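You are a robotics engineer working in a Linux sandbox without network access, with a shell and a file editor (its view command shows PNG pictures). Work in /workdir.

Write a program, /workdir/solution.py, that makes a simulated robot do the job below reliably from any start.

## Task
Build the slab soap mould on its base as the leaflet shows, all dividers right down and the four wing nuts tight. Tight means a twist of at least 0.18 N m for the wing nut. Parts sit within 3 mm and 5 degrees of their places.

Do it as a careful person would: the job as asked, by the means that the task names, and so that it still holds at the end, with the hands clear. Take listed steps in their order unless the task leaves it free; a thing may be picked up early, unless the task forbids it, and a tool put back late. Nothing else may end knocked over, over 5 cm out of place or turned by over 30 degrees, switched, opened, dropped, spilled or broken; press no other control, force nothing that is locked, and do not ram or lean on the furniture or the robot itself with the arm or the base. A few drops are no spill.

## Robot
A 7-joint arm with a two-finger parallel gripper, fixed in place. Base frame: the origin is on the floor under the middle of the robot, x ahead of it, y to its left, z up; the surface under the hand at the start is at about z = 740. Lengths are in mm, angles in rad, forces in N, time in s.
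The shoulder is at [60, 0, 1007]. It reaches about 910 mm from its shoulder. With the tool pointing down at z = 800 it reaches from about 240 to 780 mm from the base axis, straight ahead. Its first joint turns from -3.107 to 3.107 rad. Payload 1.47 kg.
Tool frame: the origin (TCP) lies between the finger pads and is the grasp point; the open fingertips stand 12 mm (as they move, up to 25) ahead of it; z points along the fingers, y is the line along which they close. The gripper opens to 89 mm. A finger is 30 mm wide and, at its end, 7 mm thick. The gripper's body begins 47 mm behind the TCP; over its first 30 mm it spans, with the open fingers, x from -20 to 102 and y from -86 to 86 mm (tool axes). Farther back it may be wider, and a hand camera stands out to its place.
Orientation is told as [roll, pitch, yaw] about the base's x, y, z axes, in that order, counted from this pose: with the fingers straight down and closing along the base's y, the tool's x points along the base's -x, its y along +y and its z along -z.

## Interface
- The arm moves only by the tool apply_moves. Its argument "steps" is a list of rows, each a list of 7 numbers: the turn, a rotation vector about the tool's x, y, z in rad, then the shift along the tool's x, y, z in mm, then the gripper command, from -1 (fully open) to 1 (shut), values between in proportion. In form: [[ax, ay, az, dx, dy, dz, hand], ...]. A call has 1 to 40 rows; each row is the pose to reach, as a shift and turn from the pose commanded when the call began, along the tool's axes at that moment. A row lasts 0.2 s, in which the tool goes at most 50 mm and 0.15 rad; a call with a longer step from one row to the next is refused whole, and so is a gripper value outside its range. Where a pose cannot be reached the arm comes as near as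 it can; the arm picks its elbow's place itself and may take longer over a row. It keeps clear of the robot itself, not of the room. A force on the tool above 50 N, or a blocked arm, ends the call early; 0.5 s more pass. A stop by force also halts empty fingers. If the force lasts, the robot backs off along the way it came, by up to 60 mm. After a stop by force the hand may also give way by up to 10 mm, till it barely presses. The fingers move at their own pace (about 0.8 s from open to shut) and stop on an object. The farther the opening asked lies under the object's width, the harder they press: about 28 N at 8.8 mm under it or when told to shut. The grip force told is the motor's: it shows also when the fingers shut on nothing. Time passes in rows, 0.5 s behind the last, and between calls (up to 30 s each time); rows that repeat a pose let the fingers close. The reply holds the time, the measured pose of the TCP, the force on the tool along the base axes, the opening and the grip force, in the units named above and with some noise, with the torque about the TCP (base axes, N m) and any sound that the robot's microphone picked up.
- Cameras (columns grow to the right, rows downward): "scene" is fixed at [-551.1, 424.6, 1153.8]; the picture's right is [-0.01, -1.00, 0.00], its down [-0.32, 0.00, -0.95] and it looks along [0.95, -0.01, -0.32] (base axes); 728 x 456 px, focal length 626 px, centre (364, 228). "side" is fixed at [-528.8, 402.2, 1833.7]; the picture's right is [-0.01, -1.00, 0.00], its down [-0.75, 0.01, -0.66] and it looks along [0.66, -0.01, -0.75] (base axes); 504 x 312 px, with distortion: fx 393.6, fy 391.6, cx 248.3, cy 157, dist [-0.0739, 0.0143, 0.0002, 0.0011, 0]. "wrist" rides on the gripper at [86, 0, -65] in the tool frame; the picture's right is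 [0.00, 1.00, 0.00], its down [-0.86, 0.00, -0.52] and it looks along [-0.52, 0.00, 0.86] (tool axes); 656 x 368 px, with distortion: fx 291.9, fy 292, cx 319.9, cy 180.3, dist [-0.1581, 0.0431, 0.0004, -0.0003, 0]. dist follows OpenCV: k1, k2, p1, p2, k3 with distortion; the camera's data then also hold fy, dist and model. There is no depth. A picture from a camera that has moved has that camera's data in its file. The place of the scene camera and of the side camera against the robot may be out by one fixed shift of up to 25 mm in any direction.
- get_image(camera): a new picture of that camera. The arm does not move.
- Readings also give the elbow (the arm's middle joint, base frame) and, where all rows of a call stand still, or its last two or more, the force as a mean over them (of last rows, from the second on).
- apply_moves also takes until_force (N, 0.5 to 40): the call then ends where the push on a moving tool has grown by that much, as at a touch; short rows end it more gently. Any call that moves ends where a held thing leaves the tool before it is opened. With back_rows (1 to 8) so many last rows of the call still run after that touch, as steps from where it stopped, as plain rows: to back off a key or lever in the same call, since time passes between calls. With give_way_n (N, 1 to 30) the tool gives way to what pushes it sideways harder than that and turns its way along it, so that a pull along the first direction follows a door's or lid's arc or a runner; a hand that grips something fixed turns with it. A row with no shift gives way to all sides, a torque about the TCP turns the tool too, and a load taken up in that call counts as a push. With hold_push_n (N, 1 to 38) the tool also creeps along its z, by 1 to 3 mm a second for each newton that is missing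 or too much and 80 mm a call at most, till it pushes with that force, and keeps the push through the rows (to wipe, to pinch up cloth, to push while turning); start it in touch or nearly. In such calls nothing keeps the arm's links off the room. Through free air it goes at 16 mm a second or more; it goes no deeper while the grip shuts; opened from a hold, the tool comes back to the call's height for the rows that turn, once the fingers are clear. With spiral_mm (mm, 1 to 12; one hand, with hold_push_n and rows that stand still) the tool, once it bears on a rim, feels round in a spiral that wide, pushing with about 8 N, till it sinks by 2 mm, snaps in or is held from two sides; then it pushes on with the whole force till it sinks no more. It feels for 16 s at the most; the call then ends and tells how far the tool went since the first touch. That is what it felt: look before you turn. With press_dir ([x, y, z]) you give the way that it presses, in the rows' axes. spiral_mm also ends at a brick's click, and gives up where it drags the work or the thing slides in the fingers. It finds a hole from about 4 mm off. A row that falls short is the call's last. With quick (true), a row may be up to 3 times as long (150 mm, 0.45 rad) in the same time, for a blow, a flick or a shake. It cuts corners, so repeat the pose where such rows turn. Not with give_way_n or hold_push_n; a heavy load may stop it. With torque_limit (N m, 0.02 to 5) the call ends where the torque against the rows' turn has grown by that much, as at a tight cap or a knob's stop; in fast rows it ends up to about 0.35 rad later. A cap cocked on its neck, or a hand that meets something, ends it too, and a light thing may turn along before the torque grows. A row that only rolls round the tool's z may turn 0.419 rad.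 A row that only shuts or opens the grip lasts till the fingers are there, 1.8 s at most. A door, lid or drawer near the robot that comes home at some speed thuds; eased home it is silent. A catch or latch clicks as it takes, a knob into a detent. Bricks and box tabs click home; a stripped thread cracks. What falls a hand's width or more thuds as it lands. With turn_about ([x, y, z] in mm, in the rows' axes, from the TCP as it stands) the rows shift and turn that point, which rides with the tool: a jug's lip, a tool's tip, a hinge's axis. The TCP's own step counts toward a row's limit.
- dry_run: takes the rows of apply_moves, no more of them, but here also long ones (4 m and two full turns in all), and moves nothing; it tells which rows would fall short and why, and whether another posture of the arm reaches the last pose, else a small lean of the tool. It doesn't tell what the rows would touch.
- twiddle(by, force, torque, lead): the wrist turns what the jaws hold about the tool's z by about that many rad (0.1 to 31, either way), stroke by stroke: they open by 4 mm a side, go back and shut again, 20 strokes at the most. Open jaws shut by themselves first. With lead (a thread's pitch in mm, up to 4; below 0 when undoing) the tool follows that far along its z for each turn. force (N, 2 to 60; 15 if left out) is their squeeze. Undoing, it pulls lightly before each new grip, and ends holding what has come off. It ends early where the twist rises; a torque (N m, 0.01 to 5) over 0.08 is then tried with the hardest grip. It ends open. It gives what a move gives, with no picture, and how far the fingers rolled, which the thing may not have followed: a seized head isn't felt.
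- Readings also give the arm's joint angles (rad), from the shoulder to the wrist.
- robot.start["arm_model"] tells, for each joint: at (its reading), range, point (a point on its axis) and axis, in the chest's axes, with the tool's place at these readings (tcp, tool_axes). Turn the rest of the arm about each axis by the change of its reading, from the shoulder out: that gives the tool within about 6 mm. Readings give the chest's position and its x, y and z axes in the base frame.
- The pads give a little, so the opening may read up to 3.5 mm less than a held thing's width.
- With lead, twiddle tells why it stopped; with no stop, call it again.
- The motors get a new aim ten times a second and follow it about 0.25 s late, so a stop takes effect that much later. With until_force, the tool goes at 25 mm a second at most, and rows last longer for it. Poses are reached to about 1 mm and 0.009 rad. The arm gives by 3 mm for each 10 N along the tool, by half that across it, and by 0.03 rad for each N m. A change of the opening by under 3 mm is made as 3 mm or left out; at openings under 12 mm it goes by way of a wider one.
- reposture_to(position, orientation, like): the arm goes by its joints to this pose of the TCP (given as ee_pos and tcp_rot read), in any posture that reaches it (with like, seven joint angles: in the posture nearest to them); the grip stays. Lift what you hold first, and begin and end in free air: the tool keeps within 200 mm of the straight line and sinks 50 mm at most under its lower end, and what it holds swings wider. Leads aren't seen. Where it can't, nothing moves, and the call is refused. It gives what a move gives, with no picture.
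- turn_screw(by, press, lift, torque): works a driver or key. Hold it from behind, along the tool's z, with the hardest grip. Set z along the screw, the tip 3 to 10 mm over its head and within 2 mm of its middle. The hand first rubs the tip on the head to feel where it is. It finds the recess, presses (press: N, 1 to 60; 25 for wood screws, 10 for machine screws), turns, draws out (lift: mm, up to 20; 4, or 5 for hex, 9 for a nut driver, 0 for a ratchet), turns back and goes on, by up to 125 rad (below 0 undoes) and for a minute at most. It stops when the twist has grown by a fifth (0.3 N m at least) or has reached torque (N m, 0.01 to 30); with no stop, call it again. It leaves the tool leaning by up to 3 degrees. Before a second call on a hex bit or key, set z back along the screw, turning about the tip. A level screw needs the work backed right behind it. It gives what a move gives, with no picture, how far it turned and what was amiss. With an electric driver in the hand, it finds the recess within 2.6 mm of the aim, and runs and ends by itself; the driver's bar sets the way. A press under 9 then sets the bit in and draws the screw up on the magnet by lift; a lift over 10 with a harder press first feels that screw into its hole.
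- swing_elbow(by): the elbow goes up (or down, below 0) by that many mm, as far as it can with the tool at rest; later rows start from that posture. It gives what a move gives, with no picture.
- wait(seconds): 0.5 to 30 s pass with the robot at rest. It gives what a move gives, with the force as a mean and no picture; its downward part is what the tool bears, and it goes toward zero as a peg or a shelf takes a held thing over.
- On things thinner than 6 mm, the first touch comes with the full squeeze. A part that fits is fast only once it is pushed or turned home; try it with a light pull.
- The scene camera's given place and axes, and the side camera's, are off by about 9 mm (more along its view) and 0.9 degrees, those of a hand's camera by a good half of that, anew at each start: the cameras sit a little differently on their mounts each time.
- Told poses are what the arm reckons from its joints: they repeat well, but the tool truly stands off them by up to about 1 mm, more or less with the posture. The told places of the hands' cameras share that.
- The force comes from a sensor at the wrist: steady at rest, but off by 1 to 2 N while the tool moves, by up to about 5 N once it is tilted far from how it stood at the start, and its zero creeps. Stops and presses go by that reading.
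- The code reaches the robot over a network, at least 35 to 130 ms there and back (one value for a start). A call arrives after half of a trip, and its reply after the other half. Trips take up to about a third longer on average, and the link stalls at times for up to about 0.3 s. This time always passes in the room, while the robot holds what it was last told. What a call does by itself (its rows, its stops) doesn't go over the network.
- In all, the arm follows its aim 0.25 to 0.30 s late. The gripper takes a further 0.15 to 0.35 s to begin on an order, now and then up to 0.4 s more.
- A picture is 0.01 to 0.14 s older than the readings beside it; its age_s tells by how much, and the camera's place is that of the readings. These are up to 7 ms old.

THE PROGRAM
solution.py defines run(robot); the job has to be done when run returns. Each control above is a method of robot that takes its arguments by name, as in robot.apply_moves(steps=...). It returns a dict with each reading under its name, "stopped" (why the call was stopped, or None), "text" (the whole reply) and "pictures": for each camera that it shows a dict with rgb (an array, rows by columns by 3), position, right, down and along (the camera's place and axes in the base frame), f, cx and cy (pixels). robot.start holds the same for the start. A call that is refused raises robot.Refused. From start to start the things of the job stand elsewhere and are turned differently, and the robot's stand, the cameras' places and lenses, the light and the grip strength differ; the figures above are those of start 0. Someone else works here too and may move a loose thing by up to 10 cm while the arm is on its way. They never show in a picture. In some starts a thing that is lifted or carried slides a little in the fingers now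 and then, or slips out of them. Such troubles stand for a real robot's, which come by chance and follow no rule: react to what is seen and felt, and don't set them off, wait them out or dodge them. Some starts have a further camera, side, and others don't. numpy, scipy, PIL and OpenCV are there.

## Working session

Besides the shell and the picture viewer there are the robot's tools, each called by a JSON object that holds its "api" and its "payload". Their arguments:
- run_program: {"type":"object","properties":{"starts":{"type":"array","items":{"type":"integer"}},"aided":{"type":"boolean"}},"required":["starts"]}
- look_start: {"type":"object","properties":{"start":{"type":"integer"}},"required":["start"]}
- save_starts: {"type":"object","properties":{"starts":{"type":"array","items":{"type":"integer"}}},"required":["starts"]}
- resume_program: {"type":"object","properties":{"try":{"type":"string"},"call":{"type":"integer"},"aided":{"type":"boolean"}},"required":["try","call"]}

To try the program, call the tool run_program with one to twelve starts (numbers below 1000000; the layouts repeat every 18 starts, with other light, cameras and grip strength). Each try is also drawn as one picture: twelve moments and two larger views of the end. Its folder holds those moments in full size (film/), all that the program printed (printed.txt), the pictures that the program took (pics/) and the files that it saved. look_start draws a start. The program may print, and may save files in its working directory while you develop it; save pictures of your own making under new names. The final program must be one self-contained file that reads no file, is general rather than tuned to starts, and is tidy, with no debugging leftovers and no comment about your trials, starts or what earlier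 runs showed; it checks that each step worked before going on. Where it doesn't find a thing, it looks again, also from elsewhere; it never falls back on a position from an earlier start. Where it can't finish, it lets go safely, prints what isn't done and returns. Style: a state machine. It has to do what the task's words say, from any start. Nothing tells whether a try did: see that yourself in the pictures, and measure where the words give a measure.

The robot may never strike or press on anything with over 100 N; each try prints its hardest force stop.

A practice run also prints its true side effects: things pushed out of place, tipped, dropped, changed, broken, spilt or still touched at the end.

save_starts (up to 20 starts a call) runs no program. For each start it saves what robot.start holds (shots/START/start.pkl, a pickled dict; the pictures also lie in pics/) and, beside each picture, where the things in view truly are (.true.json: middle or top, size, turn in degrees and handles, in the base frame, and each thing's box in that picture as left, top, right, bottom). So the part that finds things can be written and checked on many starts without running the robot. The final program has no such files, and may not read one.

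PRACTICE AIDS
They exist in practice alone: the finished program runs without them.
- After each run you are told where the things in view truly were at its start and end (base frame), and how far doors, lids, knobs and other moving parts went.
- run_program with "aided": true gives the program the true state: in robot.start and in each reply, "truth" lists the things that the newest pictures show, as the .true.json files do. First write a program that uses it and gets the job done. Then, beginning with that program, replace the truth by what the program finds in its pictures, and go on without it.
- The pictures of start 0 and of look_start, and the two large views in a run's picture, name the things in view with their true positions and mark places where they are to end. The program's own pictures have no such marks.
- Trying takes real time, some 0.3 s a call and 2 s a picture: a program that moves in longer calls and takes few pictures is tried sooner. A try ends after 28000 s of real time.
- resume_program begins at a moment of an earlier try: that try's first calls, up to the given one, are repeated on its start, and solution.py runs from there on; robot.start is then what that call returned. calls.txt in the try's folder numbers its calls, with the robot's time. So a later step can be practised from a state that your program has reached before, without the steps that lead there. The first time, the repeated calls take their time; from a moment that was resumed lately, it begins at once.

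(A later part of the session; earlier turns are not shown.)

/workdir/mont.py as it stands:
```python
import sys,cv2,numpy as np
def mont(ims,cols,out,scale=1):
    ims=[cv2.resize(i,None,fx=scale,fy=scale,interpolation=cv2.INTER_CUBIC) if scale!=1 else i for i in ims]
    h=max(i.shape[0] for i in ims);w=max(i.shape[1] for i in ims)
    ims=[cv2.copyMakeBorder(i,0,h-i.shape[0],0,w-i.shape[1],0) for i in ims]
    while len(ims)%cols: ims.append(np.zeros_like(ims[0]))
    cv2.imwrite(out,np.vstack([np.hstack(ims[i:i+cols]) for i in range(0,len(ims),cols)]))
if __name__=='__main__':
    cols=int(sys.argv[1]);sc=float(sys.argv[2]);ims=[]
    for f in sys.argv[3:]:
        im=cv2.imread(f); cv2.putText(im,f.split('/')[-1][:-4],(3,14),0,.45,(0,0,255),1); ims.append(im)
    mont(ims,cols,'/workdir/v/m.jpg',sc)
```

```bash
cd /workdir; cat > dev.py <<'E'
import numpy as np, pickle, os, sys, time
from scipy.spatial.transform import Rotation as Rot
np.set_printoptions(precision=3,suppress=True,linewidth=170)
R0=np.diag([-1.,1,-1])
def rot(rpy): return Rot.from_euler('xyz',rpy).as_matrix()@R0
def rpy(R): return Rot.from_matrix(R@R0).as_euler('xyz')
def rv(R): return Rot.from_matrix(R).as_rotvec()
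def ex(v): return Rot.from_rotvec(v).as_matrix()
def tool(yaw,pitch=0,roll=0): return Rot.from_euler('ZYX',[yaw,pitch,roll],degrees=True).as_matrix()@R0
PT=np.array([[60,0,0],[60,0,0],[60,0,293],[112.5,0,293],[35,0,635.5],[35,0,635.5],[-41,0,732.5]])+[0,0,1007]
AX=np.array([[0,0,1],[0,1,0]]*3+[[0,0,1.]])
LO=np.array([-3.054,-2.024,-3.054,-.052,-3.054,-1.658,-3.054]);HI=np.array([3.054,2.059,3.054,3.159,3.054,3.106,3.054])
def fk(q):
    R=np.eye(3);t=np.zeros(3);P=[];A=[]
    for p,a,qi in zip(PT,AX,q):
        P.append(R@p+t);A.append(R@a)
        Ri=ex(a*qi); t=R@(p-Ri@p)+t;R=R@Ri
    return np.array(P),np.array(A),R@np.array([-41,0,1889.3])+t,R@np.diag([-1.,-1,1])
def ik(p,R,q=None):
    if q is None:
        d=np.arctan2(p[1],p[0]-60); yaw=np.arctan2(-R[1,0],-R[0,0])
        q=np.array([d,.5,0,1.5,0,1.1,np.clip((d-yaw)%(2*np.pi)-np.pi,-2.7,2.7)])
        e=((d-yaw)%(2*np.pi)-np.pi)-q[6]
        q[2]=-e*1.0
    q=np.array(q,float)
    for it in range(200):
        P,A,t,Rt=fk(q)
        e=np.r_[(p-t)/300,rv(R@Rt.T)]
        J=np.vstack([np.cross(A,t-P).T/300,A.T])
        Ji=J.T@np.linalg.inv(J@J.T+1e-4*np.eye(6))
        g=np.zeros(7); g[2]=-.1*q[2]; g[4]=-.1*q[4]; g[6]=-3*(q[6]-np.clip(q[6],-2.6,2.6))
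        dq=Ji@e+(np.eye(7)-Ji@J)@g*(it<150)
        q=np.clip(q+dq*min(1,.3/np.abs(dq).max()),LO+.03,HI-.03)
    return q,np.linalg.norm(e)*300
class A:
    def __init__(s,robot):
        s.r=robot; s.last=robot.start; s.p=np.array(s.last['ee_pos']); s.R=rot(s.last['tcp_rot']); s.g=-1; s.shots=[]
    def rep(s,tag):
        l=s.last
        print(tag,np.round(s.p),l['stopped'],np.round(np.array(l['ee_pos'])-s.p,1),rv(rot(l['tcp_rot'])@s.R.T),'t',l['time_s'],'q',l['joint angles'],'F',l['ft_force'],l['torque'],'w',l['grip_width'],l['grip_force'])
    def go(s,p,R=None,g=None,step=40,hold=0,**k):
        if g is not None: s.g=g
        if R is None: R=s.R
        d=s.R.T@(np.array(p)-s.p); r=rv(s.R.T@R)
        n=int(max(np.linalg.norm(d)/step,np.linalg.norm(r)/.13))+1
        rows=[[*(r*i/n),*(d*i/n),s.g] for i in range(1,n+1)]
        rows+=rows[-1:]*hold
        s.last=s.r.apply_moves(steps=[[float(x) for x in r] for r in rows],**k)
        s.p=np.array(p,float); s.R=R; s.rep('go')
        if s.last['stopped']: print(s.last['text']); s.p=np.array(s.last['ee_pos']); s.R=rot(s.last['tcp_rot'])
    def jump(s,p,R):
        q,e=ik(np.array(p),R); print('ik',q,round(e,1))
        if e>1: return False
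        s.last=s.r.reposture_to(position=[float(x) for x in p],orientation=[float(x) for x in rpy(R)],like=[float(x) for x in q])
        s.p=np.array(p,float); s.R=R; s.rep('jump'); return True
    def shot(s):
        s.r.wait(seconds=.5)
        r=s.r.get_image(camera='wrist'); s.shots.append(r)
        print('shot',len(s.shots)-1)
        return r
    def look(s,target,dist,yaw,pitch=0,roll=0):
        R=tool(yaw,pitch,roll)
        cam=np.array(target)-dist*R@np.array([-.5166,0,.8562])
        p=cam-R@np.array([86,0,-65.])
        try:
            if s.p[2]<1000: s.go([s.p[0],s.p[1],1000])
            if s.jump([p[0],p[1],max(p[2],1000)],R):
                s.go(p,R)
                return s.shot()
        except s.r.Refused as e: print('refused',e)
    def save(s): pickle.dump(s.shots,open('shots.pkl','wb'))
E
cat > solution.py <<'E'
import sys; sys.path.insert(0,'/workdir')
from dev import *
def run(robot):
    a=A(robot)
    B=[361,449,760]
    for d,y,p in [(330,45,0),(330,0,0),(330,-35,0),(330,100,0),(330,145,0),(330,235,0),(300,235,20),(260,45,15),(280,-35,20)]:
        a.look(B,d,y,p)
    S=[150,570,790]
    for d,y,p in [(260,45,25),(220,135,25),(200,135,10),(200,-45,10),(200,225,20)]:
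        a.look(S,d,y,p)
    a.look([70,490,790],150,45,20); a.look([70,490,790],150,135,20)
    a.look([138,655,790],170,135,10); a.look([138,655,790],170,45,10)
    a.look([270,270,755],300,45,25); a.look([366,175,755],180,45,25); a.look([366,175,755],180,135,25)
    D=[570,230,790]
    for d,y,p in [(220,-48,-15),(200,-48,20),(220,42,20),(220,0,0),(220,90,0)]:
        a.look(D,d,y,p)
    for t in ([378,73,748],[500,82,750]):
        for d,y,p in [(130,0,20),(130,90,20),(130,-60,0),(140,45,-10)]:
            a.look(t,d,y,p)
    print(a.last['text'])
    a.save()
E
```

```text
(no output)
```

{"api": "run_program", "payload": {"starts": [0]}}

```text
start 0: the program ran to its end; ended at 244 s after 150 calls; force stops 0; side effects: none; picture: runs/004_start0/film.png
truly, at the start (base frame, mm): mould base middle [361.0, 449.0, 791.0], turned -33.0 degrees; side board middle [170.0, 551.0, 765.0], turned -136.0 degrees; end board middle [138.0, 655.0, 765.0], turned -137.0 degrees; clamp bar middle [183.0, 356.0, 747.0], turned -139.0 degrees; side board middle [129.0, 591.0, 765.0], turned -137.0 degrees; end board middle [110.0, 711.0, 765.0], turned -123.0 degrees; clamp bar middle [366.0, 175.0, 747.0], turned 46.0 degrees; long divider middle [609.0, 194.0, 779.0], turned 42.0 degrees; long divider middle [631.0, 170.0, 779.0], turned 42.0 degrees; cross divider middle [523.0, 289.0, 779.0], turned 42.0 degrees; cross divider middle [545.0, 265.0, 779.0], turned 42.0 degrees; cross divider middle [566.0, 241.0, 779.0], turned 42.0 degrees; cross divider middle [588.0, 217.0, 779.0], turned 42.0 degrees; wing nut middle [378.0, 73.0, 748.0], turned 5.0 degrees; wing nut middle [472.0, 20.0, 748.0], turned -73.0 degrees; wing nut middle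 [500.0, 82.0, 750.0], turned 37.0 degrees
truly, at the end (base frame, mm): mould base middle [361.0, 449.0, 791.0], turned -33.0 degrees; side board middle [170.0, 551.0, 765.0], turned -136.0 degrees; end board middle [138.0, 655.0, 765.0], turned -137.0 degrees; clamp bar middle [183.0, 356.0, 747.0], turned -139.0 degrees; side board middle [129.0, 591.0, 765.0], turned -137.0 degrees; end board middle [110.0, 711.0, 765.0], turned -123.0 degrees; clamp bar middle [366.0, 175.0, 747.0], turned 46.0 degrees; long divider middle [610.0, 194.0, 779.0], turned 42.0 degrees; long divider middle [628.0, 172.0, 787.0], turned 47.0 degrees; cross divider middle [523.0, 288.0, 779.0], turned 42.0 degrees; cross divider middle [545.0, 265.0, 779.0], turned 42.0 degrees; cross divider middle [567.0, 241.0, 779.0], turned 42.0 degrees; cross divider middle [588.0, 217.0, 779.0], turned 42.0 degrees; wing nut middle [378.0, 73.0, 748.0], turned 5.0 degrees; wing nut middle [472.0, 20.0, 748.0], turned -73.0 degrees; wing nut middle [500.0, 82.0, 750.0], turned 37.0 degrees
6]
the forearm leant on something, up to 32 N
chest position: [0.2, 0.3, 1006.9]
chest axes: [[1.0, -0.0001, 0.0], [0.0001, 1.0, -0.0002], [0.0, 0.0002, 1.0]]
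stops so far: 2
stopped in row 3: the arm was blocked; the commanded pose is now the measured one
shot 26
go [ 514.   91. 1000.] None [ 0.9 -1.3  0.3] [-0.    -0.004 -0.002] t 212.5 q [-0.588, 0.386, 0.97, 1.595, -0.272, 1.663, -2.234] F [-0.6, -0.4, -0.4] [0.05, -0.07, -0.01] w 88.8 0.1
ik [ 0.425  0.031 -0.009  1.916 -0.326  1.353  2.083] 0.0
jump [ 500.  116. 1000.] None [-0.3  0.3  0.3] [-0.002 -0.005 -0.   ] t 218.2 q [0.264, 0.028, 0.155, 1.918, -0.333, 1.353, 2.089] F [-0.1, -0.5, 0.0] [0.08, -0.01, 0.01] w 88.8 0.1
go [500. 116. 787.] None [-0.3  0.2 -0.3] [-0.002  0.002  0.002] t 220.2 q [0.274, 0.342, 0.11, 2.164, -0.494, 0.838, 2.321] F [-0.4, 0.0, 0.2] [0.0, -0.04, 0.02] w 88.8 0.1
shot 27
go [ 500.  116. 1000.] None [ 0.8 -0.6 -0.9] [0.    0.002 0.001] t 223.9 q [0.272, 0.033, 0.143, 1.915, -0.332, 1.353, 2.084] F [-0.3, -0.3, -0.1] [0.03, -0.04, 0.01] w 88.8 0.0
ik [ 0.145 -0.071 -0.     2.025 -0.     1.188 -1.949] 0.0
jump [ 509.   66. 1000.] None [ 0.7  0.  -0.4] [ 0.001 -0.002  0.002] t 229.3 q [0.164, -0.07, -0.019, 2.025, 0.0, 1.185, -1.951] F [-0.2, -0.4, 0.0] [0.05, -0.04, 0.01] w 88.8 0.0
go [509.  66. 796.] None [ 1.  -0.3  0.8] [ 0.003 -0.001  0.002] t 231.1 q [0.154, 0.234, -0.01, 2.299, 0.009, 0.609, -1.958] F [-0.3, -0.3, 2.3] [0.08, -0.08, 0.0] w 89.2 0.3
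shot 28
go [ 509.   66. 1000.] None [-0.8  0.9 -0.1] [ 0.003 -0.001  0.002] t 234.9 q [0.148, -0.073, -0.002, 2.028, 0.002, 1.187, -1.95] F [0.0, 0.0, 0.1] [0.0, 0.0, 0.01] w 88.8 0.0
ik [ 0.172 -0.187 -0.027  2.186  0.117  1.005  2.445] 0.0
jump [ 503.   85. 1000.] None [ 0.1 -0.1 -0.2] [-0.001  0.004  0.002] t 241.4 q [0.108, -0.183, 0.033, 2.182, 0.131, 1.012, 2.433] F [-0.3, -0.1, 0.0] [0.02, -0.04, 0.0] w 88.8 0.1
go [503.  85. 806.] None [0.  0.1 0.2] [ 0.    -0.     0.002] t 243.1 q [0.115, 0.145, 0.054, 2.435, 0.225, 0.429, 2.323] F [-0.2, 0.3, -0.1] [-0.03, -0.04, -0.01] w 88.8 0.0
shot 29
time_s: 243.1
ee_pos: [502.8, 84.9, 806.6]
tcp_rot: [0.0, -0.175, 0.787]
ft_force: [-0.2, 0.3, -0.1]
torque: [-0.03, -0.04, -0.01]
grip_width: 88.8
grip_force: 0.0
joint angles: [0.115, 0.145, 0.054, 2.435, 0.225, 0.429, 2.323]
elbow: [153.1, 14.0, 1289.2]
joints allow a turn about the tool's z of: [0.698, -6.283]
chest position: [0.2, 0.1, 1006.9]
chest axes: [[1.0, 0.0, 0.0], [0.0, 1.0, 0.0], [0.0, 0.0, 1.0]]
stops so far: 2
```

```bash
cd /workdir; cut -c1-200 runs/004_start0/printed.txt | grep -v '^go .* 1000.\] None' | sed -e 's/ F .*//' | head -140
```

```text
ik [ 1.645 -0.072 -0.611  2.011 -0.044  1.19  -2.876] 0.0
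jump [ 301.  389. 1000.] None [ 1.6 -1.4  0.8] [-0.001  0.001  0.001] t 3.2 q [1.607, -0.07, -0.579, 2.007, -0.04, 1.196, -2.882]
go [301. 389. 978.] None [0.2 0.5 0.4] [-0.002 -0.001  0.001] t 4.8 q [1.6, -0.049, -0.574, 2.054, -0.03, 1.131, -2.887]
shot 0
ik [ 1.121  0.076 -0.     1.855  0.     1.21  -2.02 ] 0.0
jump [ 277.  449. 1000.] None [-0.   0.3  0.4] [-0.    -0.002 -0.002] t 8.6 q [1.157, 0.077, -0.037, 1.854, 0.002, 1.211, -2.019]
go [277. 449. 978.] None [ 0.4  0.5 -0.3] [-0.002  0.     0.   ] t 9.4 q [1.154, 0.093, -0.033, 1.902, 0.002, 1.148, -2.023]
shot 1
ik [ 1.135  0.249 -0.     1.634  0.     1.259 -1.396] 0.0
jump [ 292.  497. 1000.] None [0.1 0.3 0.3] [-0.005  0.001  0.002] t 13.0 q [1.171, 0.253, -0.04, 1.625, 0.01, 1.267, -1.403]
go [292. 497. 978.] None [-0.1 -0.4  0.4] [-0.004  0.     0.003] t 14.0 q [1.166, 0.26, -0.035, 1.681, 0.009, 1.204, -1.407]
shot 2
ik [ 0.859  0.025 -0.     1.916  0.     1.2    2.255] 0.0
jump [ 376.  366. 1000.] None [0.2 0.3 0.5] [ 0.    -0.002 -0.   ] t 20.9 q [1.028, 0.024, -0.171, 1.915, 0.003, 1.201, 2.251]
go [376. 366. 978.] None [ 0.1  0.1 -0.1] [0.    0.    0.002] t 21.7 q [1.023, 0.04, -0.168, 1.965, 0.007, 1.138, 2.248]
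shot 3
ik [ 0.825  0.237  0.     1.65  -0.     1.255  1.436] 0.0
jump [ 430.  401. 1000.] None [0.1 0.4 0.6] [-0.002  0.001  0.001] t 25.5 q [0.833, 0.239, -0.007, 1.646, 0.002, 1.258, 1.435]
go [430. 401. 978.] None [-0.   0.3  0.1] [0. 0. 0.] t 26.5 q [0.831, 0.248, -0.007, 1.7, 0.002, 1.196, 1.435]
shot 4
ik [ 0.977  0.552  0.     1.191 -0.     1.399  0.018] 0.0
jump [ 409.  518. 1000.] None [-0.1  0.3  0. ] [-0.004  0.003  0.002] t 31.0 q [0.949, 0.559, 0.044, 1.18, -0.024, 1.408, 0.03]
go [409. 518. 978.] None [-0.4  0.4  0.2] [-0.004  0.003 -0.002] t 31.9 q [0.948, 0.555, 0.045, 1.248, -0.024, 1.344, 0.033]
shot 5
ik [ 0.982 -0.022  0.     2.09  -0.012  0.725  0.03 ] 0.0
jump [ 361.  448. 1000.] None [-0.2  0.3 -0.2] [ 0.002 -0.001 -0.001] t 35.9 q [0.923, -0.023, 0.059, 2.091, -0.009, 0.723, 0.03]
go [361. 448. 964.] None [0.2 0.1 0.5] [ 0.002  0.001 -0.001] t 36.9 q [0.918, 0.017, 0.065, 2.152, -0.014, 0.623, 0.033]
shot 6
ik [ 0.341  0.605  0.919  1.313 -0.361  1.684 -2.7  ] 0.0
jump [ 357.  445. 1000.] None [-0.2  0.7  0.1] [ 0.004 -0.001 -0.001] t 42.8 q [0.351, 0.593, 0.899, 1.318, -0.347, 1.676, -2.709]
go [357. 445. 925.] None [-0.2  0.2  0.9] [ 0.001 -0.001 -0.001] t 43.9 q [0.319, 0.63, 0.878, 1.492, -0.379, 1.485, -2.69]
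shot 7
ik [ 0.758  0.245  0.082  1.666  0.34   1.292 -1.797] 0.0
jump [ 365.  446. 1000.] None [0.1 0.5 1. ] [ 0.003 -0.002 -0.002] t 47.9 q [0.728, 0.243, 0.117, 1.669, 0.332, 1.286, -1.791]
go [365. 446. 944.] None [ 0.2  0.2 -0.5] [-0.002  0.001  0.003] t 49.1 q [0.723, 0.286, 0.129, 1.772, 0.34, 1.152, -1.834]
shot 8
ik [ 1.228  1.033  0.309  0.387 -0.009  2.098 -2.486] 16.9
ik [ 1.648  0.802 -0.142  0.79  -0.222  1.851  2.289] 0.0
jump [ 131.  589. 1000.] None [0.  0.6 0.5] [-0.001 -0.004  0.003] t 56.8 q [1.677, 0.812, -0.209, 0.782, -0.182, 1.852, 2.269]
go [131. 589. 913.] None [-0.2 -0.  -0.5] [-0.003 -0.003  0.003] t 58.2 q [1.648, 0.766, -0.12, 1.096, -0.23, 1.593, 2.361]
shot 9
ik [ 1.507  0.462 -0.049  1.316 -0.115  1.475  2.265] 0.0
jump [ 149.  571. 1000.] None [ 0.2 -0.2 -0.1] [ 0.    -0.002  0.004] t 62.1 q [1.532, 0.463, -0.082, 1.318, -0.103, 1.473, 2.255]
go [149. 571. 898.] None [0.1 0.6 0.5] [ 0.    -0.002  0.004] t 63.4 q [1.525, 0.513, -0.072, 1.532, -0.11, 1.21, 2.288]
shot 10
ik [ 1.32   0.266  0.044  1.64   0.148  1.144 -1.049] 0.0
jump [ 151.  569. 1000.] None [-0.2  0.4  0.2] [-0.002  0.002 -0.001] t 70.3 q [1.278, 0.271, 0.093, 1.635, 0.134, 1.147, -1.038]
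go [151. 569. 898.] None [-0.2 -0.   0.3] [-0.004  0.003 -0.003] t 71.7 q [1.262, 0.356, 0.115, 1.815, 0.14, 0.885, -1.068]
shot 11
ik [ 1.546  0.098 -0.038  1.919 -0.293  0.88   0.884] 0.0
jump [ 136.  556. 1000.] None [0.1 0.7 0.6] [ 0.001 -0.003 -0.   ] t 77.1 q [1.468, 0.099, 0.045, 1.916, -0.311, 0.883, 0.897]
go [136. 556. 896.] None [-0.4  0.6  0.5] [-0.001 -0.005 -0.001] t 78.3 q [1.456, 0.225, 0.04, 2.063, -0.415, 0.623, 1.019]
shot 12
ik [ 1.368  0.366  0.056  1.452  0.185  1.607 -2.524] 0.0
jump [  91.  511. 1000.] None [0.2 0.3 0.3] [-0.002 -0.002 -0.002] t 85.4 q [1.363, 0.368, 0.061, 1.449, 0.182, 1.609, -2.519]
go [ 91. 511. 847.] None [-0.2  0.6  0.7] [-0.003  0.    -0.002] t 86.8 q [1.386, 0.49, 0.045, 1.712, 0.197, 1.23, -2.59]
shot 13
ik [ 1.741  0.355 -0.058  1.47  -0.195  1.594  2.492] 0.0
jump [  49.  511. 1000.] None [0.4 0.2 0.2] [ 0.003  0.    -0.001] t 95.9 q [1.735, 0.354, -0.052, 1.471, -0.195, 1.592, 2.494]
go [ 49. 511. 847.] None [-0.  -0.4 -0.8] [ 0.     0.    -0.001] t 97.5 q [1.712, 0.478, -0.033, 1.735, -0.213, 1.213, 2.571]
shot 14
ik [ 1.543  1.074 -0.163  0.3    0.012  1.882  2.241] 20.3
ik [ 1.382  1.075  0.128  0.3   -0.011  1.906 -2.474] 29.2
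ik [ 1.089 -0.019 -0.211  1.941  0.036  1.654 -3.024] 8.6
ik [ 1.076  0.056 -0.494  1.864 -0.062  1.656  2.941] 0.0
jump [ 388.  197. 1000.] None [0.2 1.1 0.3] [-0.003 -0.001  0.003] t 102.7 q [1.077, 0.059, -0.492, 1.859, -0.063, 1.658, 2.941]
go [388. 197. 839.] None [ 0.2 -0.1 -0.3] [-0.003 -0.001  0.003] t 105.0 q [1.025, 0.257, -0.454, 2.122, 0.014, 1.216, 2.906]
shot 15
ik [ 0.68  -0.451  0.172  2.42  -0.387  1.214  1.764] 0.0
jump [ 344.  197. 1000.] None [-0.1 -0.3  1.1] [0.004 0.001 0.003] t 110.0 q [0.67, -0.454, 0.178, 2.421, -0.38, 1.213, 1.756]
go [344. 197. 839.] None [-0.6  0.3  0.4] [ 0.001  0.004 -0.001] t 111.7 q [0.574, -0.166, 0.243, 2.655, -0.593, 0.754, 2.059]
shot 16
ik [ 0.682  0.205 -0.058  1.717 -0.267  1.203 -1.584] 0.0
jump [ 531.  274. 1000.] None [-0.8 -0.2 -0.2] [-0.    -0.    -0.001] t 119.9 q [0.623, 0.204, 0.009, 1.719, -0.281, 1.206, -1.573]
go [531. 274. 902.] None [-0.1  0.6 -0.5] [-0.    -0.    -0.003] t 121.1 q [0.609, 0.293, 0.01, 1.883, -0.323, 0.962, -1.496]
shot 17
ik [ 0.18   0.447  0.107  1.362  0.267  1.495 -2.065] 0.0
jump [ 583.  215. 1000.] None [-0.1  0.9  0.3] [-0.003  0.001  0.003] t 125.9 q [0.164, 0.45, 0.134, 1.356, 0.253, 1.497, -2.056]
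go [583. 215. 896.] None [ 0.4 -0.4  0.6] [-0.004  0.001  0.001] t 127.9 q [0.159, 0.51, 0.141, 1.562, 0.255, 1.241, -2.121]
shot 18
ik [ 0.739  0.831 -0.613  0.799  0.29   1.925  2.692] 0.0
jump [ 582.  241. 1000.] None [0.3 0.5 1.1] [0.001 0.003 0.003] t 136.5 q [0.726, 0.838, -0.597, 0.78, 0.284, 1.936, 2.693]
go [582. 241. 915.] None [0.6 0.8 1.9] [0.001 0.001 0.004] t 137.7 q [0.813, 0.805, -0.599, 1.105, 0.276, 1.663, 2.686]
shot 19
ik [ 0.213  0.204  0.258  1.701 -0.055  1.244 -2.658] 0.0
jump [ 542.  230. 1000.] None [-0.1  0.1  1. ] [0. 0. 0.] t 146.9 q [0.218, 0.202, 0.253, 1.7, -0.052, 1.244, -2.66]
go [542. 230. 913.] None [ 0.9  0.3 -0.1] [ 0.     0.002 -0.002] t 148.1 q [0.216, 0.274, 0.251, 1.861, -0.079, 1.018, -2.641]
shot 20
ik [ 0.378  0.248  0.     1.634 -0.     1.259  1.949] 0.0
jump [ 570.  202. 1000.] None [-0.1  0.1  0. ] [ 0.002 -0.002  0.003] t 156.5 q [0.431, 0.246, -0.061, 1.637, 0.017, 1.257, 1.934]
go [570. 202. 913.] None [ 0.1 -0.   0.3] [0.002 0.    0.005] t 157.9 q [0.38, 0.307, -0.005, 1.805, 0.003, 1.028, 1.941]
shot 21
ik [ 1.632 -0.469 -1.255  2.016 -0.284  1.612 -2.622] 0.0
jump [ 412.   73. 1000.] None [0.2 0.1 1. ] [ 0.004 -0.     0.001] t 166.2 q [1.625, -0.459, -1.253, 2.014, -0.274, 1.611, -2.632]
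go [412.  73. 785.] None [0.2 0.2 0.4] [ 0.004  0.003 -0.001] t 168.0 q [2.149, -0.559, -1.957, 2.3, -0.503, 1.056, -2.567]
shot 22
ik [ 0.432 -0.35   0.085  2.296 -0.279  1.377  2.16 ] 0.0
jump [ 378.  107. 1000.] None [ 0.2  0.7 -0.7] [ 0.     0.003 -0.003] t 178.0 q [0.433, -0.346, 0.084, 2.293, -0.278, 1.379, 2.162]
go [378. 107. 785.] None [-0.3  0.4 -0.2] [-0.002  0.003 -0.003] t 179.8 q [0.372, 0.049, 0.101, 2.58, -0.475, 0.74, 2.436]
shot 23
ik [ 0.171 -0.492  0.     2.409  0.     1.225 -1.923] 0.0
jump [ 387.   57. 1000.] None [ 0.4 -0.1 -0.5] [-0.002  0.003  0.002] t 188.4 q [0.194, -0.489, -0.017, 2.407, -0.01, 1.227, -1.915]
go [387.  57. 794.] None [ 0.2  0.3 -0.1] [-0.002  0.007  0.001] t 190.2 q [0.208, -0.094, -0.037, 2.73, -0.009, 0.513, -1.916]
shot 24
ik [ 0.234 -0.63  -0.054  2.543  0.075  1.084  2.514] 0.0
jump [ 381.   76. 1000.] None [-0.1  0.2 -0.3] [-0.     0.    -0.005] t 199.1 q [0.232, -0.63, -0.051, 2.545, 0.075, 1.082, 2.519]
go [381.  76. 804.] None [0.  0.3 0.3] [-0.001  0.001  0.001] t 200.7 q [0.283, -0.208, -0.07, 2.861, 0.232, 0.351, 2.356]
shot 25
ik [-0.672  0.543  1.099  1.495 -0.334  1.716 -2.693] 0.0
jump [ 534.   82. 1000.] the arm was blocked (forearm on something outside); the commanded pose is now the measured one [-17.6  13.2 -11.7] [-0.244 -0.036 -0.455] t 209.2 q [-0.579, 0.414, 0.974, 1.60
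go [534.  82. 787.] stopped in row 3: the arm was blocked; the commanded pose is now the measured one [-19.5   9.4 160.6] [-0.244 -0.043 -0.442] t 210.3 q [-0.595, 0.422, 0.96, 1.712, -0.304, 1.532, -
time_s: 210.3
ee_pos: [514.0, 91.4, 947.7]
tcp_rot: [-0.234, 0.246, -0.513]
ft_force: [-0.2, -0.9, -0.1]
torque: [0.1, -0.04, -0.03]
grip_width: 88.8
grip_force: 0.1
joint angles: [-0.595, 0.422, 0.96, 1.712, -0.304, 1.532, -2.213]
elbow: [205.9, -46.9, 1262.1]
joints allow a turn about the tool's z of: [5.411, -1.396]
the forearm leant on something, up to 32 N
chest position: [0.2, 0.3, 1006.9]
chest axes: [[1.0, -0.0001, 0.0], [0.0001, 1.0, -0.0002], [0.0, 0.0002, 1.0]]
stops so far: 2
stopped in row 3: the arm was blocked; the commanded pose is now the measured one
shot 26
ik [ 0.425  0.031 -0.009  1.916 -0.326  1.353  2.083] 0.0
jump [ 500.  116. 1000.] None [-0.3  0.3  0.3] [-0.002 -0.005 -0.   ] t 218.2 q [0.264, 0.028, 0.155, 1.918, -0.333, 1.353, 2.089]
go [500. 116. 787.] None [-0.3  0.2 -0.3] [-0.002  0.002  0.002] t 220.2 q [0.274, 0.342, 0.11, 2.164, -0.494, 0.838, 2.321]
shot 27
ik [ 0.145 -0.071 -0.     2.025 -0.     1.188 -1.949] 0.0
jump [ 509.   66. 1000.] None [ 0.7  0.  -0.4] [ 0.001 -0.002  0.002] t 229.3 q [0.164, -0.07, -0.019, 2.025, 0.0, 1.185, -1.951]
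go [509.  66. 796.] None [ 1.  -0.3  0.8] [ 0.003 -0.001  0.002] t 231.1 q [0.154, 0.234, -0.01, 2.299, 0.009, 0.609, -1.958]
shot 28
ik [ 0.172 -0.187 -0.027  2.186  0.117  1.005  2.445] 0.0
jump [ 503.   85. 1000.] None [ 0.1 -0.1 -0.2] [-0.001  0.004  0.002] t 241.4 q [0.108, -0.183, 0.033, 2.182, 0.131, 1.012, 2.433]
go [503.  85. 806.] None [0.  0.1 0.2] [ 0.    -0.     0.002] t 243.1 q [0.115, 0.145, 0.054, 2.435, 0.225, 0.429, 2.323]
shot 29
time_s: 243.1
```

```bash
cd /workdir; cat > showp.py <<'E'
import sys,pickle,cv2,numpy as np
from mont import mont
S=pickle.load(open(sys.argv[1],'rb'));cols=int(sys.argv[2]);sc=float(sys.argv[3]);ims=[]
for i in eval(sys.argv[4]):
    im=S[i]['pictures']['wrist']['rgb'][:,:,::-1].copy(); cv2.putText(im,str(i),(3,14),0,.5,(0,0,255),1); ims.append(im)
mont(ims,cols,'v/m.jpg',sc)
E
python3 showp.py runs/004_start0/shots.pkl 3 1 "[0,1,3,4,5,6,8,9,10,11,12,13,14,15,16]"; cp v/m.jpg v/m1.jpg; python3 showp.py runs/004_start0/shots.pkl 3 1 "[17,18,19,20,21,22,23,24,25,27,28,29]"
```

```text
(no output)
```

View /workdir/v/m1.jpg

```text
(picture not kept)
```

View /workdir/v/m.jpg

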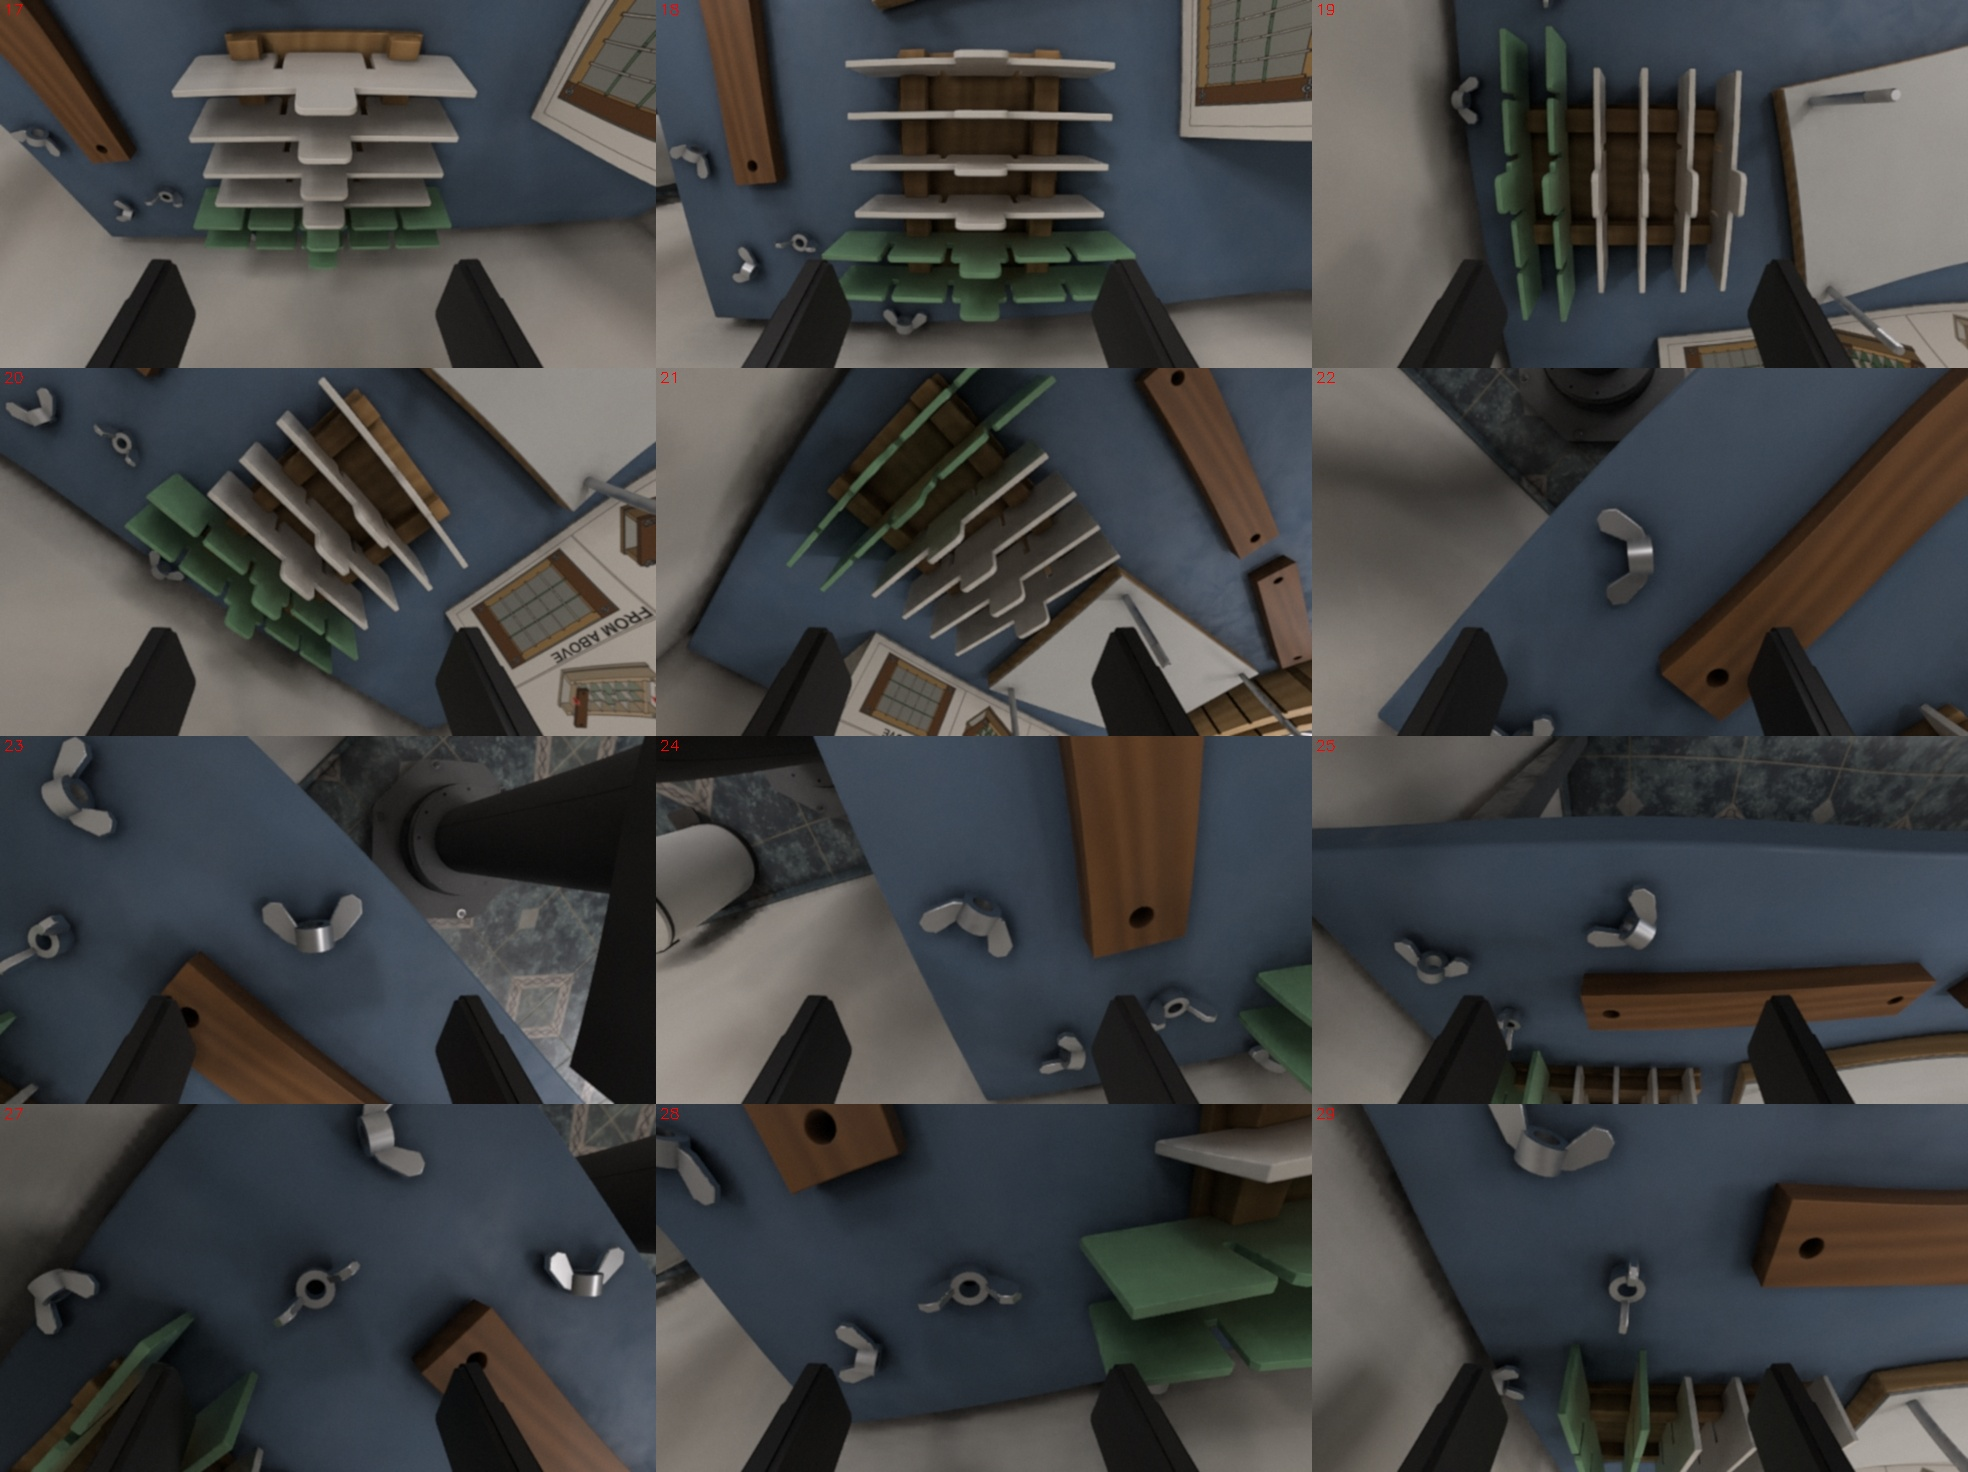

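```bash
cd /workdir; cat > meas.py <<'E'
import pickle,cv2,numpy as np
from dev import *
from scipy.optimize import least_squares
class V:
    def __init__(s,p):
        s.p=p; s.im=p['rgb'].astype(np.float32); s.R0=np.array([p['right'],p['down'],p['along']]).T
        u,_,v=np.linalg.svd(s.R0); s.R0=u@v; s.c0=np.array(p['position']); s.k=np.array([p['f'],p.get('fy',p['f']),p['cx'],p['cy'],*p.get('dist',np.zeros(5))]); s.k0=s.k.copy(); s.set(np.zeros(6))
    def set(s,d,dk=None):
        s.R=s.R0@ex(d[3:6]); s.c=s.c0+s.R0@d[:3]
        if dk is not None: s.k=s.k0.copy(); s.k[:len(dk)]+=dk
    def proj(s,P):
        X=(P-s.c)@s.R; z=np.maximum(X[...,2],1); x=np.clip(X[...,0]/z,-3,3); y=np.clip(X[...,1]/z,-3,3); r=x*x+y*y
        fx,fy,cx,cy,k1,k2,p1,p2,_=s.k; g=1+k1*r+k2*r*r
        return np.stack([fx*(x*g+2*p1*x*y+p2*(r+2*x*x))+cx,fy*(y*g+p1*(r+2*y*y)+2*p2*x*y)+cy],-1)
    def ray(s,uv):
        fx,fy,cx,cy=s.k[:4]
        x=cv2.undistortPointsIter(np.array(uv,float).reshape(-1,1,2),np.array([[fx,0,cx],[0,fy,cy],[0,0,1]]),s.k[4:],None,None,(3,50,1e-9)).reshape(-1,2)
        return np.c_[x,np.ones(len(x))]@s.R.T
    def onz(s,uv,z):
        d=s.ray(uv); return s.c+d*((z-s.c[2])/d[:,2:3])
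    def samp(s,uv): 
        uv=uv.astype(np.float32); return cv2.remap(s.im,uv[...,0],uv[...,1],cv2.INTER_CUBIC)
    def rect(s,o,ax,ay,x0,x1,y0,y1,res):
        X,Y=np.meshgrid(np.arange(x0,x1,res),np.arange(y0,y1,res))
        return s.samp(s.proj(o+X[...,None]*ax+Y[...,None]*ay))
def edge(v,P,N,w,ch,pol=1):
    uv=v.proj(P); 
    return uv
def search(v,P,T,I,w,wt):
    uv=v.proj(P); t=v.proj(P+.1*T)-uv; t/=np.linalg.norm(t,axis=1)[:,None]; n=np.c_[-t[:,1],t[:,0]]
    n*=np.sign(((v.proj(P+.1*I)-uv)*n).sum(1))[:,None]
    s=np.arange(-w-1.5,w+1.51,.25)
    pr=sum(v.samp(uv[:,None]+s[None,:,None]*n[:,None]+k*t[:,None])@np.array(wt) for k in(-1,0,1))/3
    g=(pr[:,4:]-pr[:,:-4]); s=s[2:-2]
    g=cv2.GaussianBlur(g,(7,1),2)
    i=g[:,3:-3].argmax(1)+3; r=np.arange(len(P)); a,b,c=g[r,i-2],g[r,i],g[r,i+2]
    off=s[i]+.5*np.clip((a-c)/(2*(a-2*b+c)-1e-6),-1,1)
    ok=(b>6)&(i>3)&(i<len(s)-4)&(uv[:,0]>8)&(uv[:,0]<648)&(uv[:,1]>8)&(uv[:,1]<360)
    ok&=~((uv[:,1]>250)&(((uv[:,0]>70)&(uv[:,0]<205))|((uv[:,0]>425)&(uv[:,0]<555))))
    return uv+off[:,None]*n,n,ok
def rectedges(L,W,step=5):
    P=[];T=[];I=[]
    for sg in(-1,1):
        for a in np.arange(-.47,.471,step/308): P.append([a*L,sg*W/2,0]);T.append([1,0,0]);I.append([0,-sg,0])
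        for a in np.linspace(-.4,.4,12): P.append([sg*L/2,a*W,0]);T.append([0,1,0]);I.append([-sg,0,0])
    return np.array(P,float),np.array(T,float),np.array(I,float)
def load(f): return [V(s['pictures']['wrist']) for s in pickle.load(open(f,'rb'))]
E
cat > m1.py <<'E'
from meas import *
Vs=load('runs/004_start0/shots.pkl')
objs=[('base',[361,449,758,-33,316,212],range(0,9),[.33,.33,.33]),('s1',[170,551,790,-136,308,22],[0,1,4,5,6,9,10,11,12,13,14],[1,0,0]),('s2',[129,591,790,-137,308,22],[5,6,9,10,11,12,13,14],[1,0,0])]
for mode in range(3):
  x=np.r_[np.zeros(6),np.zeros(6),np.concatenate([o[1] for o in objs]),np.zeros(6*15)].astype(float)
  def geo(x,j):
    o=x[12+6*j:18+6*j]; P,T,I=rectedges(o[4],o[5]); R=ex([0,0,np.radians(o[3])]); return P@R.T+o[:3],T@R.T,I@R.T
  def setv(x):
    for i,v in enumerate(Vs[:15]): v.set(x[:6]+x[30+6*i:36+6*i],x[6:12])
  for w in (12,8,5,3,2,2):
    setv(x); M=[]
    for j,o in enumerate(objs):
        if w>5 and j>0: continue
        for i in o[2]: M.append((j,i,*search(Vs[i],*geo(x,j),w,o[3])))
    def res(x):
        setv(x); G=[geo(x,j)[0] for j in range(3)]
        r=[((Vs[i].proj(G[j])-m)*n).sum(1)[ok] for j,i,m,n,ok in M]
        return np.concatenate(r+[x[:3]/30,x[3:6]/.05,x[6:12]/np.array([30,30,30,30,1,1])*(1 if mode==2 and w<3 else 1e5),(x[12:30]-np.concatenate([o[1] for o in objs]))/100,(x[30:].reshape(-1,6)/[1,1,1,.002,.002,.002]).ravel()*(1 if mode>0 and w<3 else 1000)*.3])
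    s=least_squares(res,x,loss='soft_l1',f_scale=.3,x_scale='jac',max_nfev=8); x=s.x
  print('mode',mode,np.median(abs(s.fun[:-120])),x[:3],np.degrees(x[3:6]),x[6:12]); print(x[12:30].reshape(3,6))
  if mode==1: print(x[30:].reshape(-1,6)*[1,1,1,1000,1000,1000]); np.save('x1.npy',x)
E
time python3 m1.py
```

```text
mode 0 0.14195263855018786 [ 0.822 -3.64  13.893] [-0.635  0.529 -0.113] [-0.  0. -0. -0. -0. -0.]
[[ 360.559  448.513  762.133  -33.474  314.863  210.614]
 [ 169.627  550.33   791.025 -135.858  308.009   22.436]
 [ 129.484  590.594  790.903 -136.517  308.101   22.414]]
mode 1 0.17190585885324344 [ 1.347 -0.855  7.81 ] [-0.182  0.457  0.033] [ 0. -0. -0. -0.  0.  0.]
[[ 360.61   448.494  762.335  -33.659  320.892  214.732]
 [ 169.777  550.76   795.498 -135.966  311.072   22.63 ]
 [ 129.473  591.366  795.8   -136.604  310.404   22.517]]
[[-0.434 -0.357 -0.216  0.054 -0.791 -3.545]
 [ 0.049  0.194 -0.314 -0.597  0.196 -0.308]
 [-0.039 -0.122 -0.217 -0.873 -0.11  -0.026]
 [-0.01   0.084 -0.289 -0.387 -0.035  1.238]
 [-0.032  0.453 -0.431 -2.346 -0.081  1.555]
 [ 0.428 -0.154  0.296 -0.587  0.853 -1.776]
 [ 0.378 -0.087  0.141 -0.263  0.371  1.2  ]
 [-0.275 -0.114  0.578  0.462 -0.512  0.212]
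 [-0.04  -0.026  0.515 -0.967 -0.108  0.488]
 [-1.325 -0.137 -0.116  0.619 -2.477 -0.392]
 [-0.328  0.332  0.239 -1.935 -0.935 -1.122]
 [ 0.143  0.044  0.047 -0.256  0.495 -0.447]
 [-0.433 -2.263  0.272 -4.686 -1.653 -2.018]
 [ 0.186 -1.376  0.111 -0.     1.182 -1.11 ]
 [ 0.027 -0.072  0.133  0.462  0.311 -0.127]]
mode 2 0.1652228515277485 [ 1.34  -0.851  7.769] [-0.178  0.455  0.035] [ 0.236 -0.533 -0.005 -0.005  0.     0.   ]
[[ 360.588  448.512  762.319  -33.651  320.997  214.821]
 [ 169.832  550.725  795.417 -135.968  311.052   22.661]
 [ 129.461  591.379  795.789 -136.616  310.182   22.537]]
real	0m18.806s
user	0m26.012s
sys	0m0.328s
```

```bash
cd /workdir; cat >> meas.py <<'E'
def gn(res,x,sig,x0=None,its=3,c=.4):
    x=x.copy(); x0=x.copy() if x0 is None else x0; free=np.nonzero(sig>0)[0]
    r=res(x); J=np.zeros((len(r),len(free)))
    for k,i in enumerate(free):
        y=x.copy(); h=min(sig[i],1)*1e-3; y[i]+=h; J[:,k]=(res(y)-r)/h
    for it in range(its*3):
        w=1/(1+(r/c)**2)/c**2
        H=J.T@(J*w[:,None])+np.diag(1/sig[free]**2)
        x[free]-=np.linalg.solve(H,J.T@(w*r)+(x-x0)[free]/sig[free]**2)
        r=res(x)
    sd=np.zeros(len(x)); sd[free]=np.sqrt(np.diag(np.linalg.inv(H)))
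    return x,r,sd
E
cat > m1.py <<'E'
from meas import *
Vs=load('runs/004_start0/shots.pkl')
objs=[('base',[361,449,758,-33,316,212],range(0,9),[.33,.33,.33]),('s1',[170,551,790,-136,308,22],[0,1,4,5,6,9,10,11,12,13,14],[1,0,0]),('s2',[129,591,790,-137,308,22],[5,6,9,10,11,12,13,14],[1,0,0])]
x=np.r_[np.zeros(6),np.zeros(6),np.concatenate([o[1] for o in objs]),np.zeros(6*15)].astype(float);x0=x.copy()
for mode in range(3):
  def geo(x,j):
    o=x[12+6*j:18+6*j]; P,T,I=rectedges(o[4],o[5]); R=ex([0,0,np.radians(o[3])]); return P@R.T+o[:3],T@R.T,I@R.T
  def setv(x):
    for i,v in enumerate(Vs[:15]): v.set(x[:6]+x[30+6*i:36+6*i],x[6:12])
  sig=np.r_[[10]*3,[.02]*3,np.array([5,5,5,5,.02,.02])*(mode==2),[5]*18,np.tile([.3,.3,.3,.0007,.0007,.0007],15)*(mode>0)]
  for w in ((12,8,5,3,2,2) if mode==0 else (2,2)):
    setv(x); M=[]
    for j,o in enumerate(objs):
        if w>5 and j>0: continue
        for i in o[2]: M.append((j,i,*search(Vs[i],*geo(x,j),w,o[3])))
    def res(x):
        setv(x); G=[geo(x,j)[0] for j in range(3)]
        return np.concatenate([((Vs[i].proj(G[j])-m)*n).sum(1)[ok] for j,i,m,n,ok in M])
    x,r,sd=gn(res,x,sig,x0,c=w/5)
  print('mode',mode,np.median(abs(r)),x[:3],np.degrees(x[3:6]),x[6:12],sd[:12]); print(x[12:30].reshape(3,6))
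  if mode==1: print(x[30:].reshape(-1,6)*[1,1,1,1000,1000,1000]); np.save('x1.npy',x)
E
time python3 m1.py
```

```text
mode 0 0.14538425665896518 [ 0.826 -3.617 13.846] [-0.634  0.528 -0.11 ] [0. 0. 0. 0. 0. 0.] [0.031 0.038 0.086 0.    0.    0.    0.    0.    0.    0.    0.    0.   ]
[[ 360.56   448.513  762.159  -33.475  314.887  210.625]
 [ 169.612  550.322  791.068 -135.859  308.052   22.44 ]
 [ 129.468  590.586  790.945 -136.519  308.152   22.415]]
mode 1 0.0784159966669986 [ 0.777 -3.65  14.693] [-0.592  0.544 -0.073] [0. 0. 0. 0. 0. 0.] [0.158 0.25  0.652 0.    0.001 0.001 0.    0.    0.    0.    0.    0.   ]
[[ 360.599  448.536  761.6    -33.507  314.435  210.321]
 [ 169.649  550.27   790.195 -135.909  308.266   22.448]
 [ 129.543  590.582  790.119 -136.579  308.292   22.421]]
[[ 0.043 -0.382  0.102 -0.089 -0.11  -0.615]
 [ 0.14   0.107  0.292 -0.186  0.297 -0.57 ]
 [-0.033  0.114 -0.003  0.293  0.064 -0.171]
 [-0.116  0.094  0.312  0.035 -0.007  0.1  ]
 [ 0.042  0.039 -0.001  0.373 -0.064 -0.344]
 [ 0.075 -0.108 -0.052 -0.047  0.179  0.4  ]
 [-0.129  0.312 -0.104  0.038 -0.136  0.319]
 [-0.011  0.138  0.119 -0.246  0.031 -0.139]
 [-0.001  0.188 -0.081 -0.393  0.047 -0.042]
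 [-0.151  0.061 -0.054  0.125 -0.211  0.484]
 [-0.049 -0.187 -0.026  0.205 -0.119 -0.051]
 [ 0.021 -0.047 -0.168 -0.19  -0.112  0.467]
 [-0.038 -0.025  0.126 -0.166  0.016 -0.196]
 [ 0.151 -0.29  -0.353  0.32   0.036  0.155]
 [ 0.055 -0.018 -0.096 -0.084  0.1    0.202]]
mode 2 0.07508792242506845 [ 0.732 -3.918 13.747] [-0.613  0.473 -0.069] [ 1.066  1.168 -0.454 -0.308 -0.001  0.001] [0.185 0.299 0.765 0.001 0.001 0.001 0.474 0.525 0.26  0.368 0.001 0.001]
[[ 360.533  448.554  761.899  -33.513  314.104  210.105]
 [ 169.683  550.193  790.375 -135.907  308.223   22.446]
 [ 129.564  590.52   790.263 -136.576  308.271   22.427]]
real	0m2.423s
user	0m3.310s
sys	0m0.247s
```

```bash
cd /workdir; sed -i 's/s.im=p\[.rgb.\].astype(np.float32);/s.im=(p["rgb"].astype(np.float32)\/160)**GAM*160;/; s/^class V:/import os\nGAM=float(os.environ.get("GAM",1))\nclass V:/; s/p\[.cx.\],p\[.cy.\]/p["cx"]-.5,p["cy"]-.5/' meas.py; for g in 1.5 2.2; do GAM=$g python3 m1.py | grep -A3 mode; done
```

```text
mode 0 0.1250115259345286 [ 0.73  -3.711 13.962] [-0.562  0.461 -0.115] [0. 0. 0. 0. 0. 0.] [0.031 0.036 0.085 0.    0.    0.    0.    0.    0.    0.    0.    0.   ]
[[ 360.561  448.502  762.203  -33.471  314.391  210.246]
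 [ 169.599  550.314  790.924 -135.858  307.851   22.205]
 [ 129.467  590.564  790.883 -136.509  307.902   22.189]]
mode 1 0.06651234279593785 [ 0.602 -3.828 14.505] [-0.551  0.491 -0.074] [0. 0. 0. 0. 0. 0.] [0.157 0.25  0.652 0.    0.001 0.001 0.    0.    0.    0.    0.    0.   ]
[[ 360.613  448.52   761.77   -33.502  314.127  210.09 ]
 [ 169.652  550.27   790.329 -135.904  308.133   22.215]
 [ 129.547  590.574  790.314 -136.574  308.136   22.202]]
--
mode 2 0.06621883249706338 [ 0.717 -3.835 13.908] [-0.593  0.474 -0.075] [ 0.663  0.715  0.031  0.141 -0.     0.001] [0.184 0.299 0.763 0.001 0.001 0.001 0.471 0.522 0.259 0.365 0.001 0.001]
[[ 360.541  448.547  761.964  -33.506  313.907  209.939]
 [ 169.659  550.23   790.457 -135.904  307.996   22.204]
 [ 129.562  590.528  790.398 -136.579  308.023   22.195]]
mode 0 0.1153158904608261 [ 0.745 -3.716 13.999] [-0.565  0.459 -0.112] [0. 0. 0. 0. 0. 0.] [0.031 0.036 0.085 0.    0.    0.    0.    0.    0.    0.    0.    0.   ]
[[ 360.555  448.489  762.175  -33.477  313.945  209.877]
 [ 169.566  550.288  790.812 -135.864  307.662   21.946]
 [ 129.457  590.548  790.819 -136.517  307.696   21.933]]
mode 1 0.06551939793879448 [ 0.606 -3.789 14.333] [-0.562  0.49  -0.08 ] [0. 0. 0. 0. 0. 0.] [0.157 0.25  0.652 0.    0.001 0.001 0.    0.    0.    0.    0.    0.   ]
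[[ 360.596  448.524  761.944  -33.498  313.732  209.752]
 [ 169.625  550.285  790.493 -135.904  307.802   21.942]
 [ 129.548  590.557  790.531 -136.575  307.782   21.935]]
--
mode 2 0.06543420016042391 [ 0.68  -3.787 14.072] [-0.571  0.478 -0.084] [ 0.227  0.279  0.016  0.001 -0.     0.001] [0.184 0.298 0.762 0.001 0.001 0.001 0.47  0.521 0.258 0.364 0.001 0.001]
[[ 360.548  448.535  762.08   -33.498  313.672  209.702]
 [ 169.623  550.275  790.612 -135.898  307.671   21.931]
 [ 129.556  590.527  790.62  -136.572  307.657   21.923]]
```

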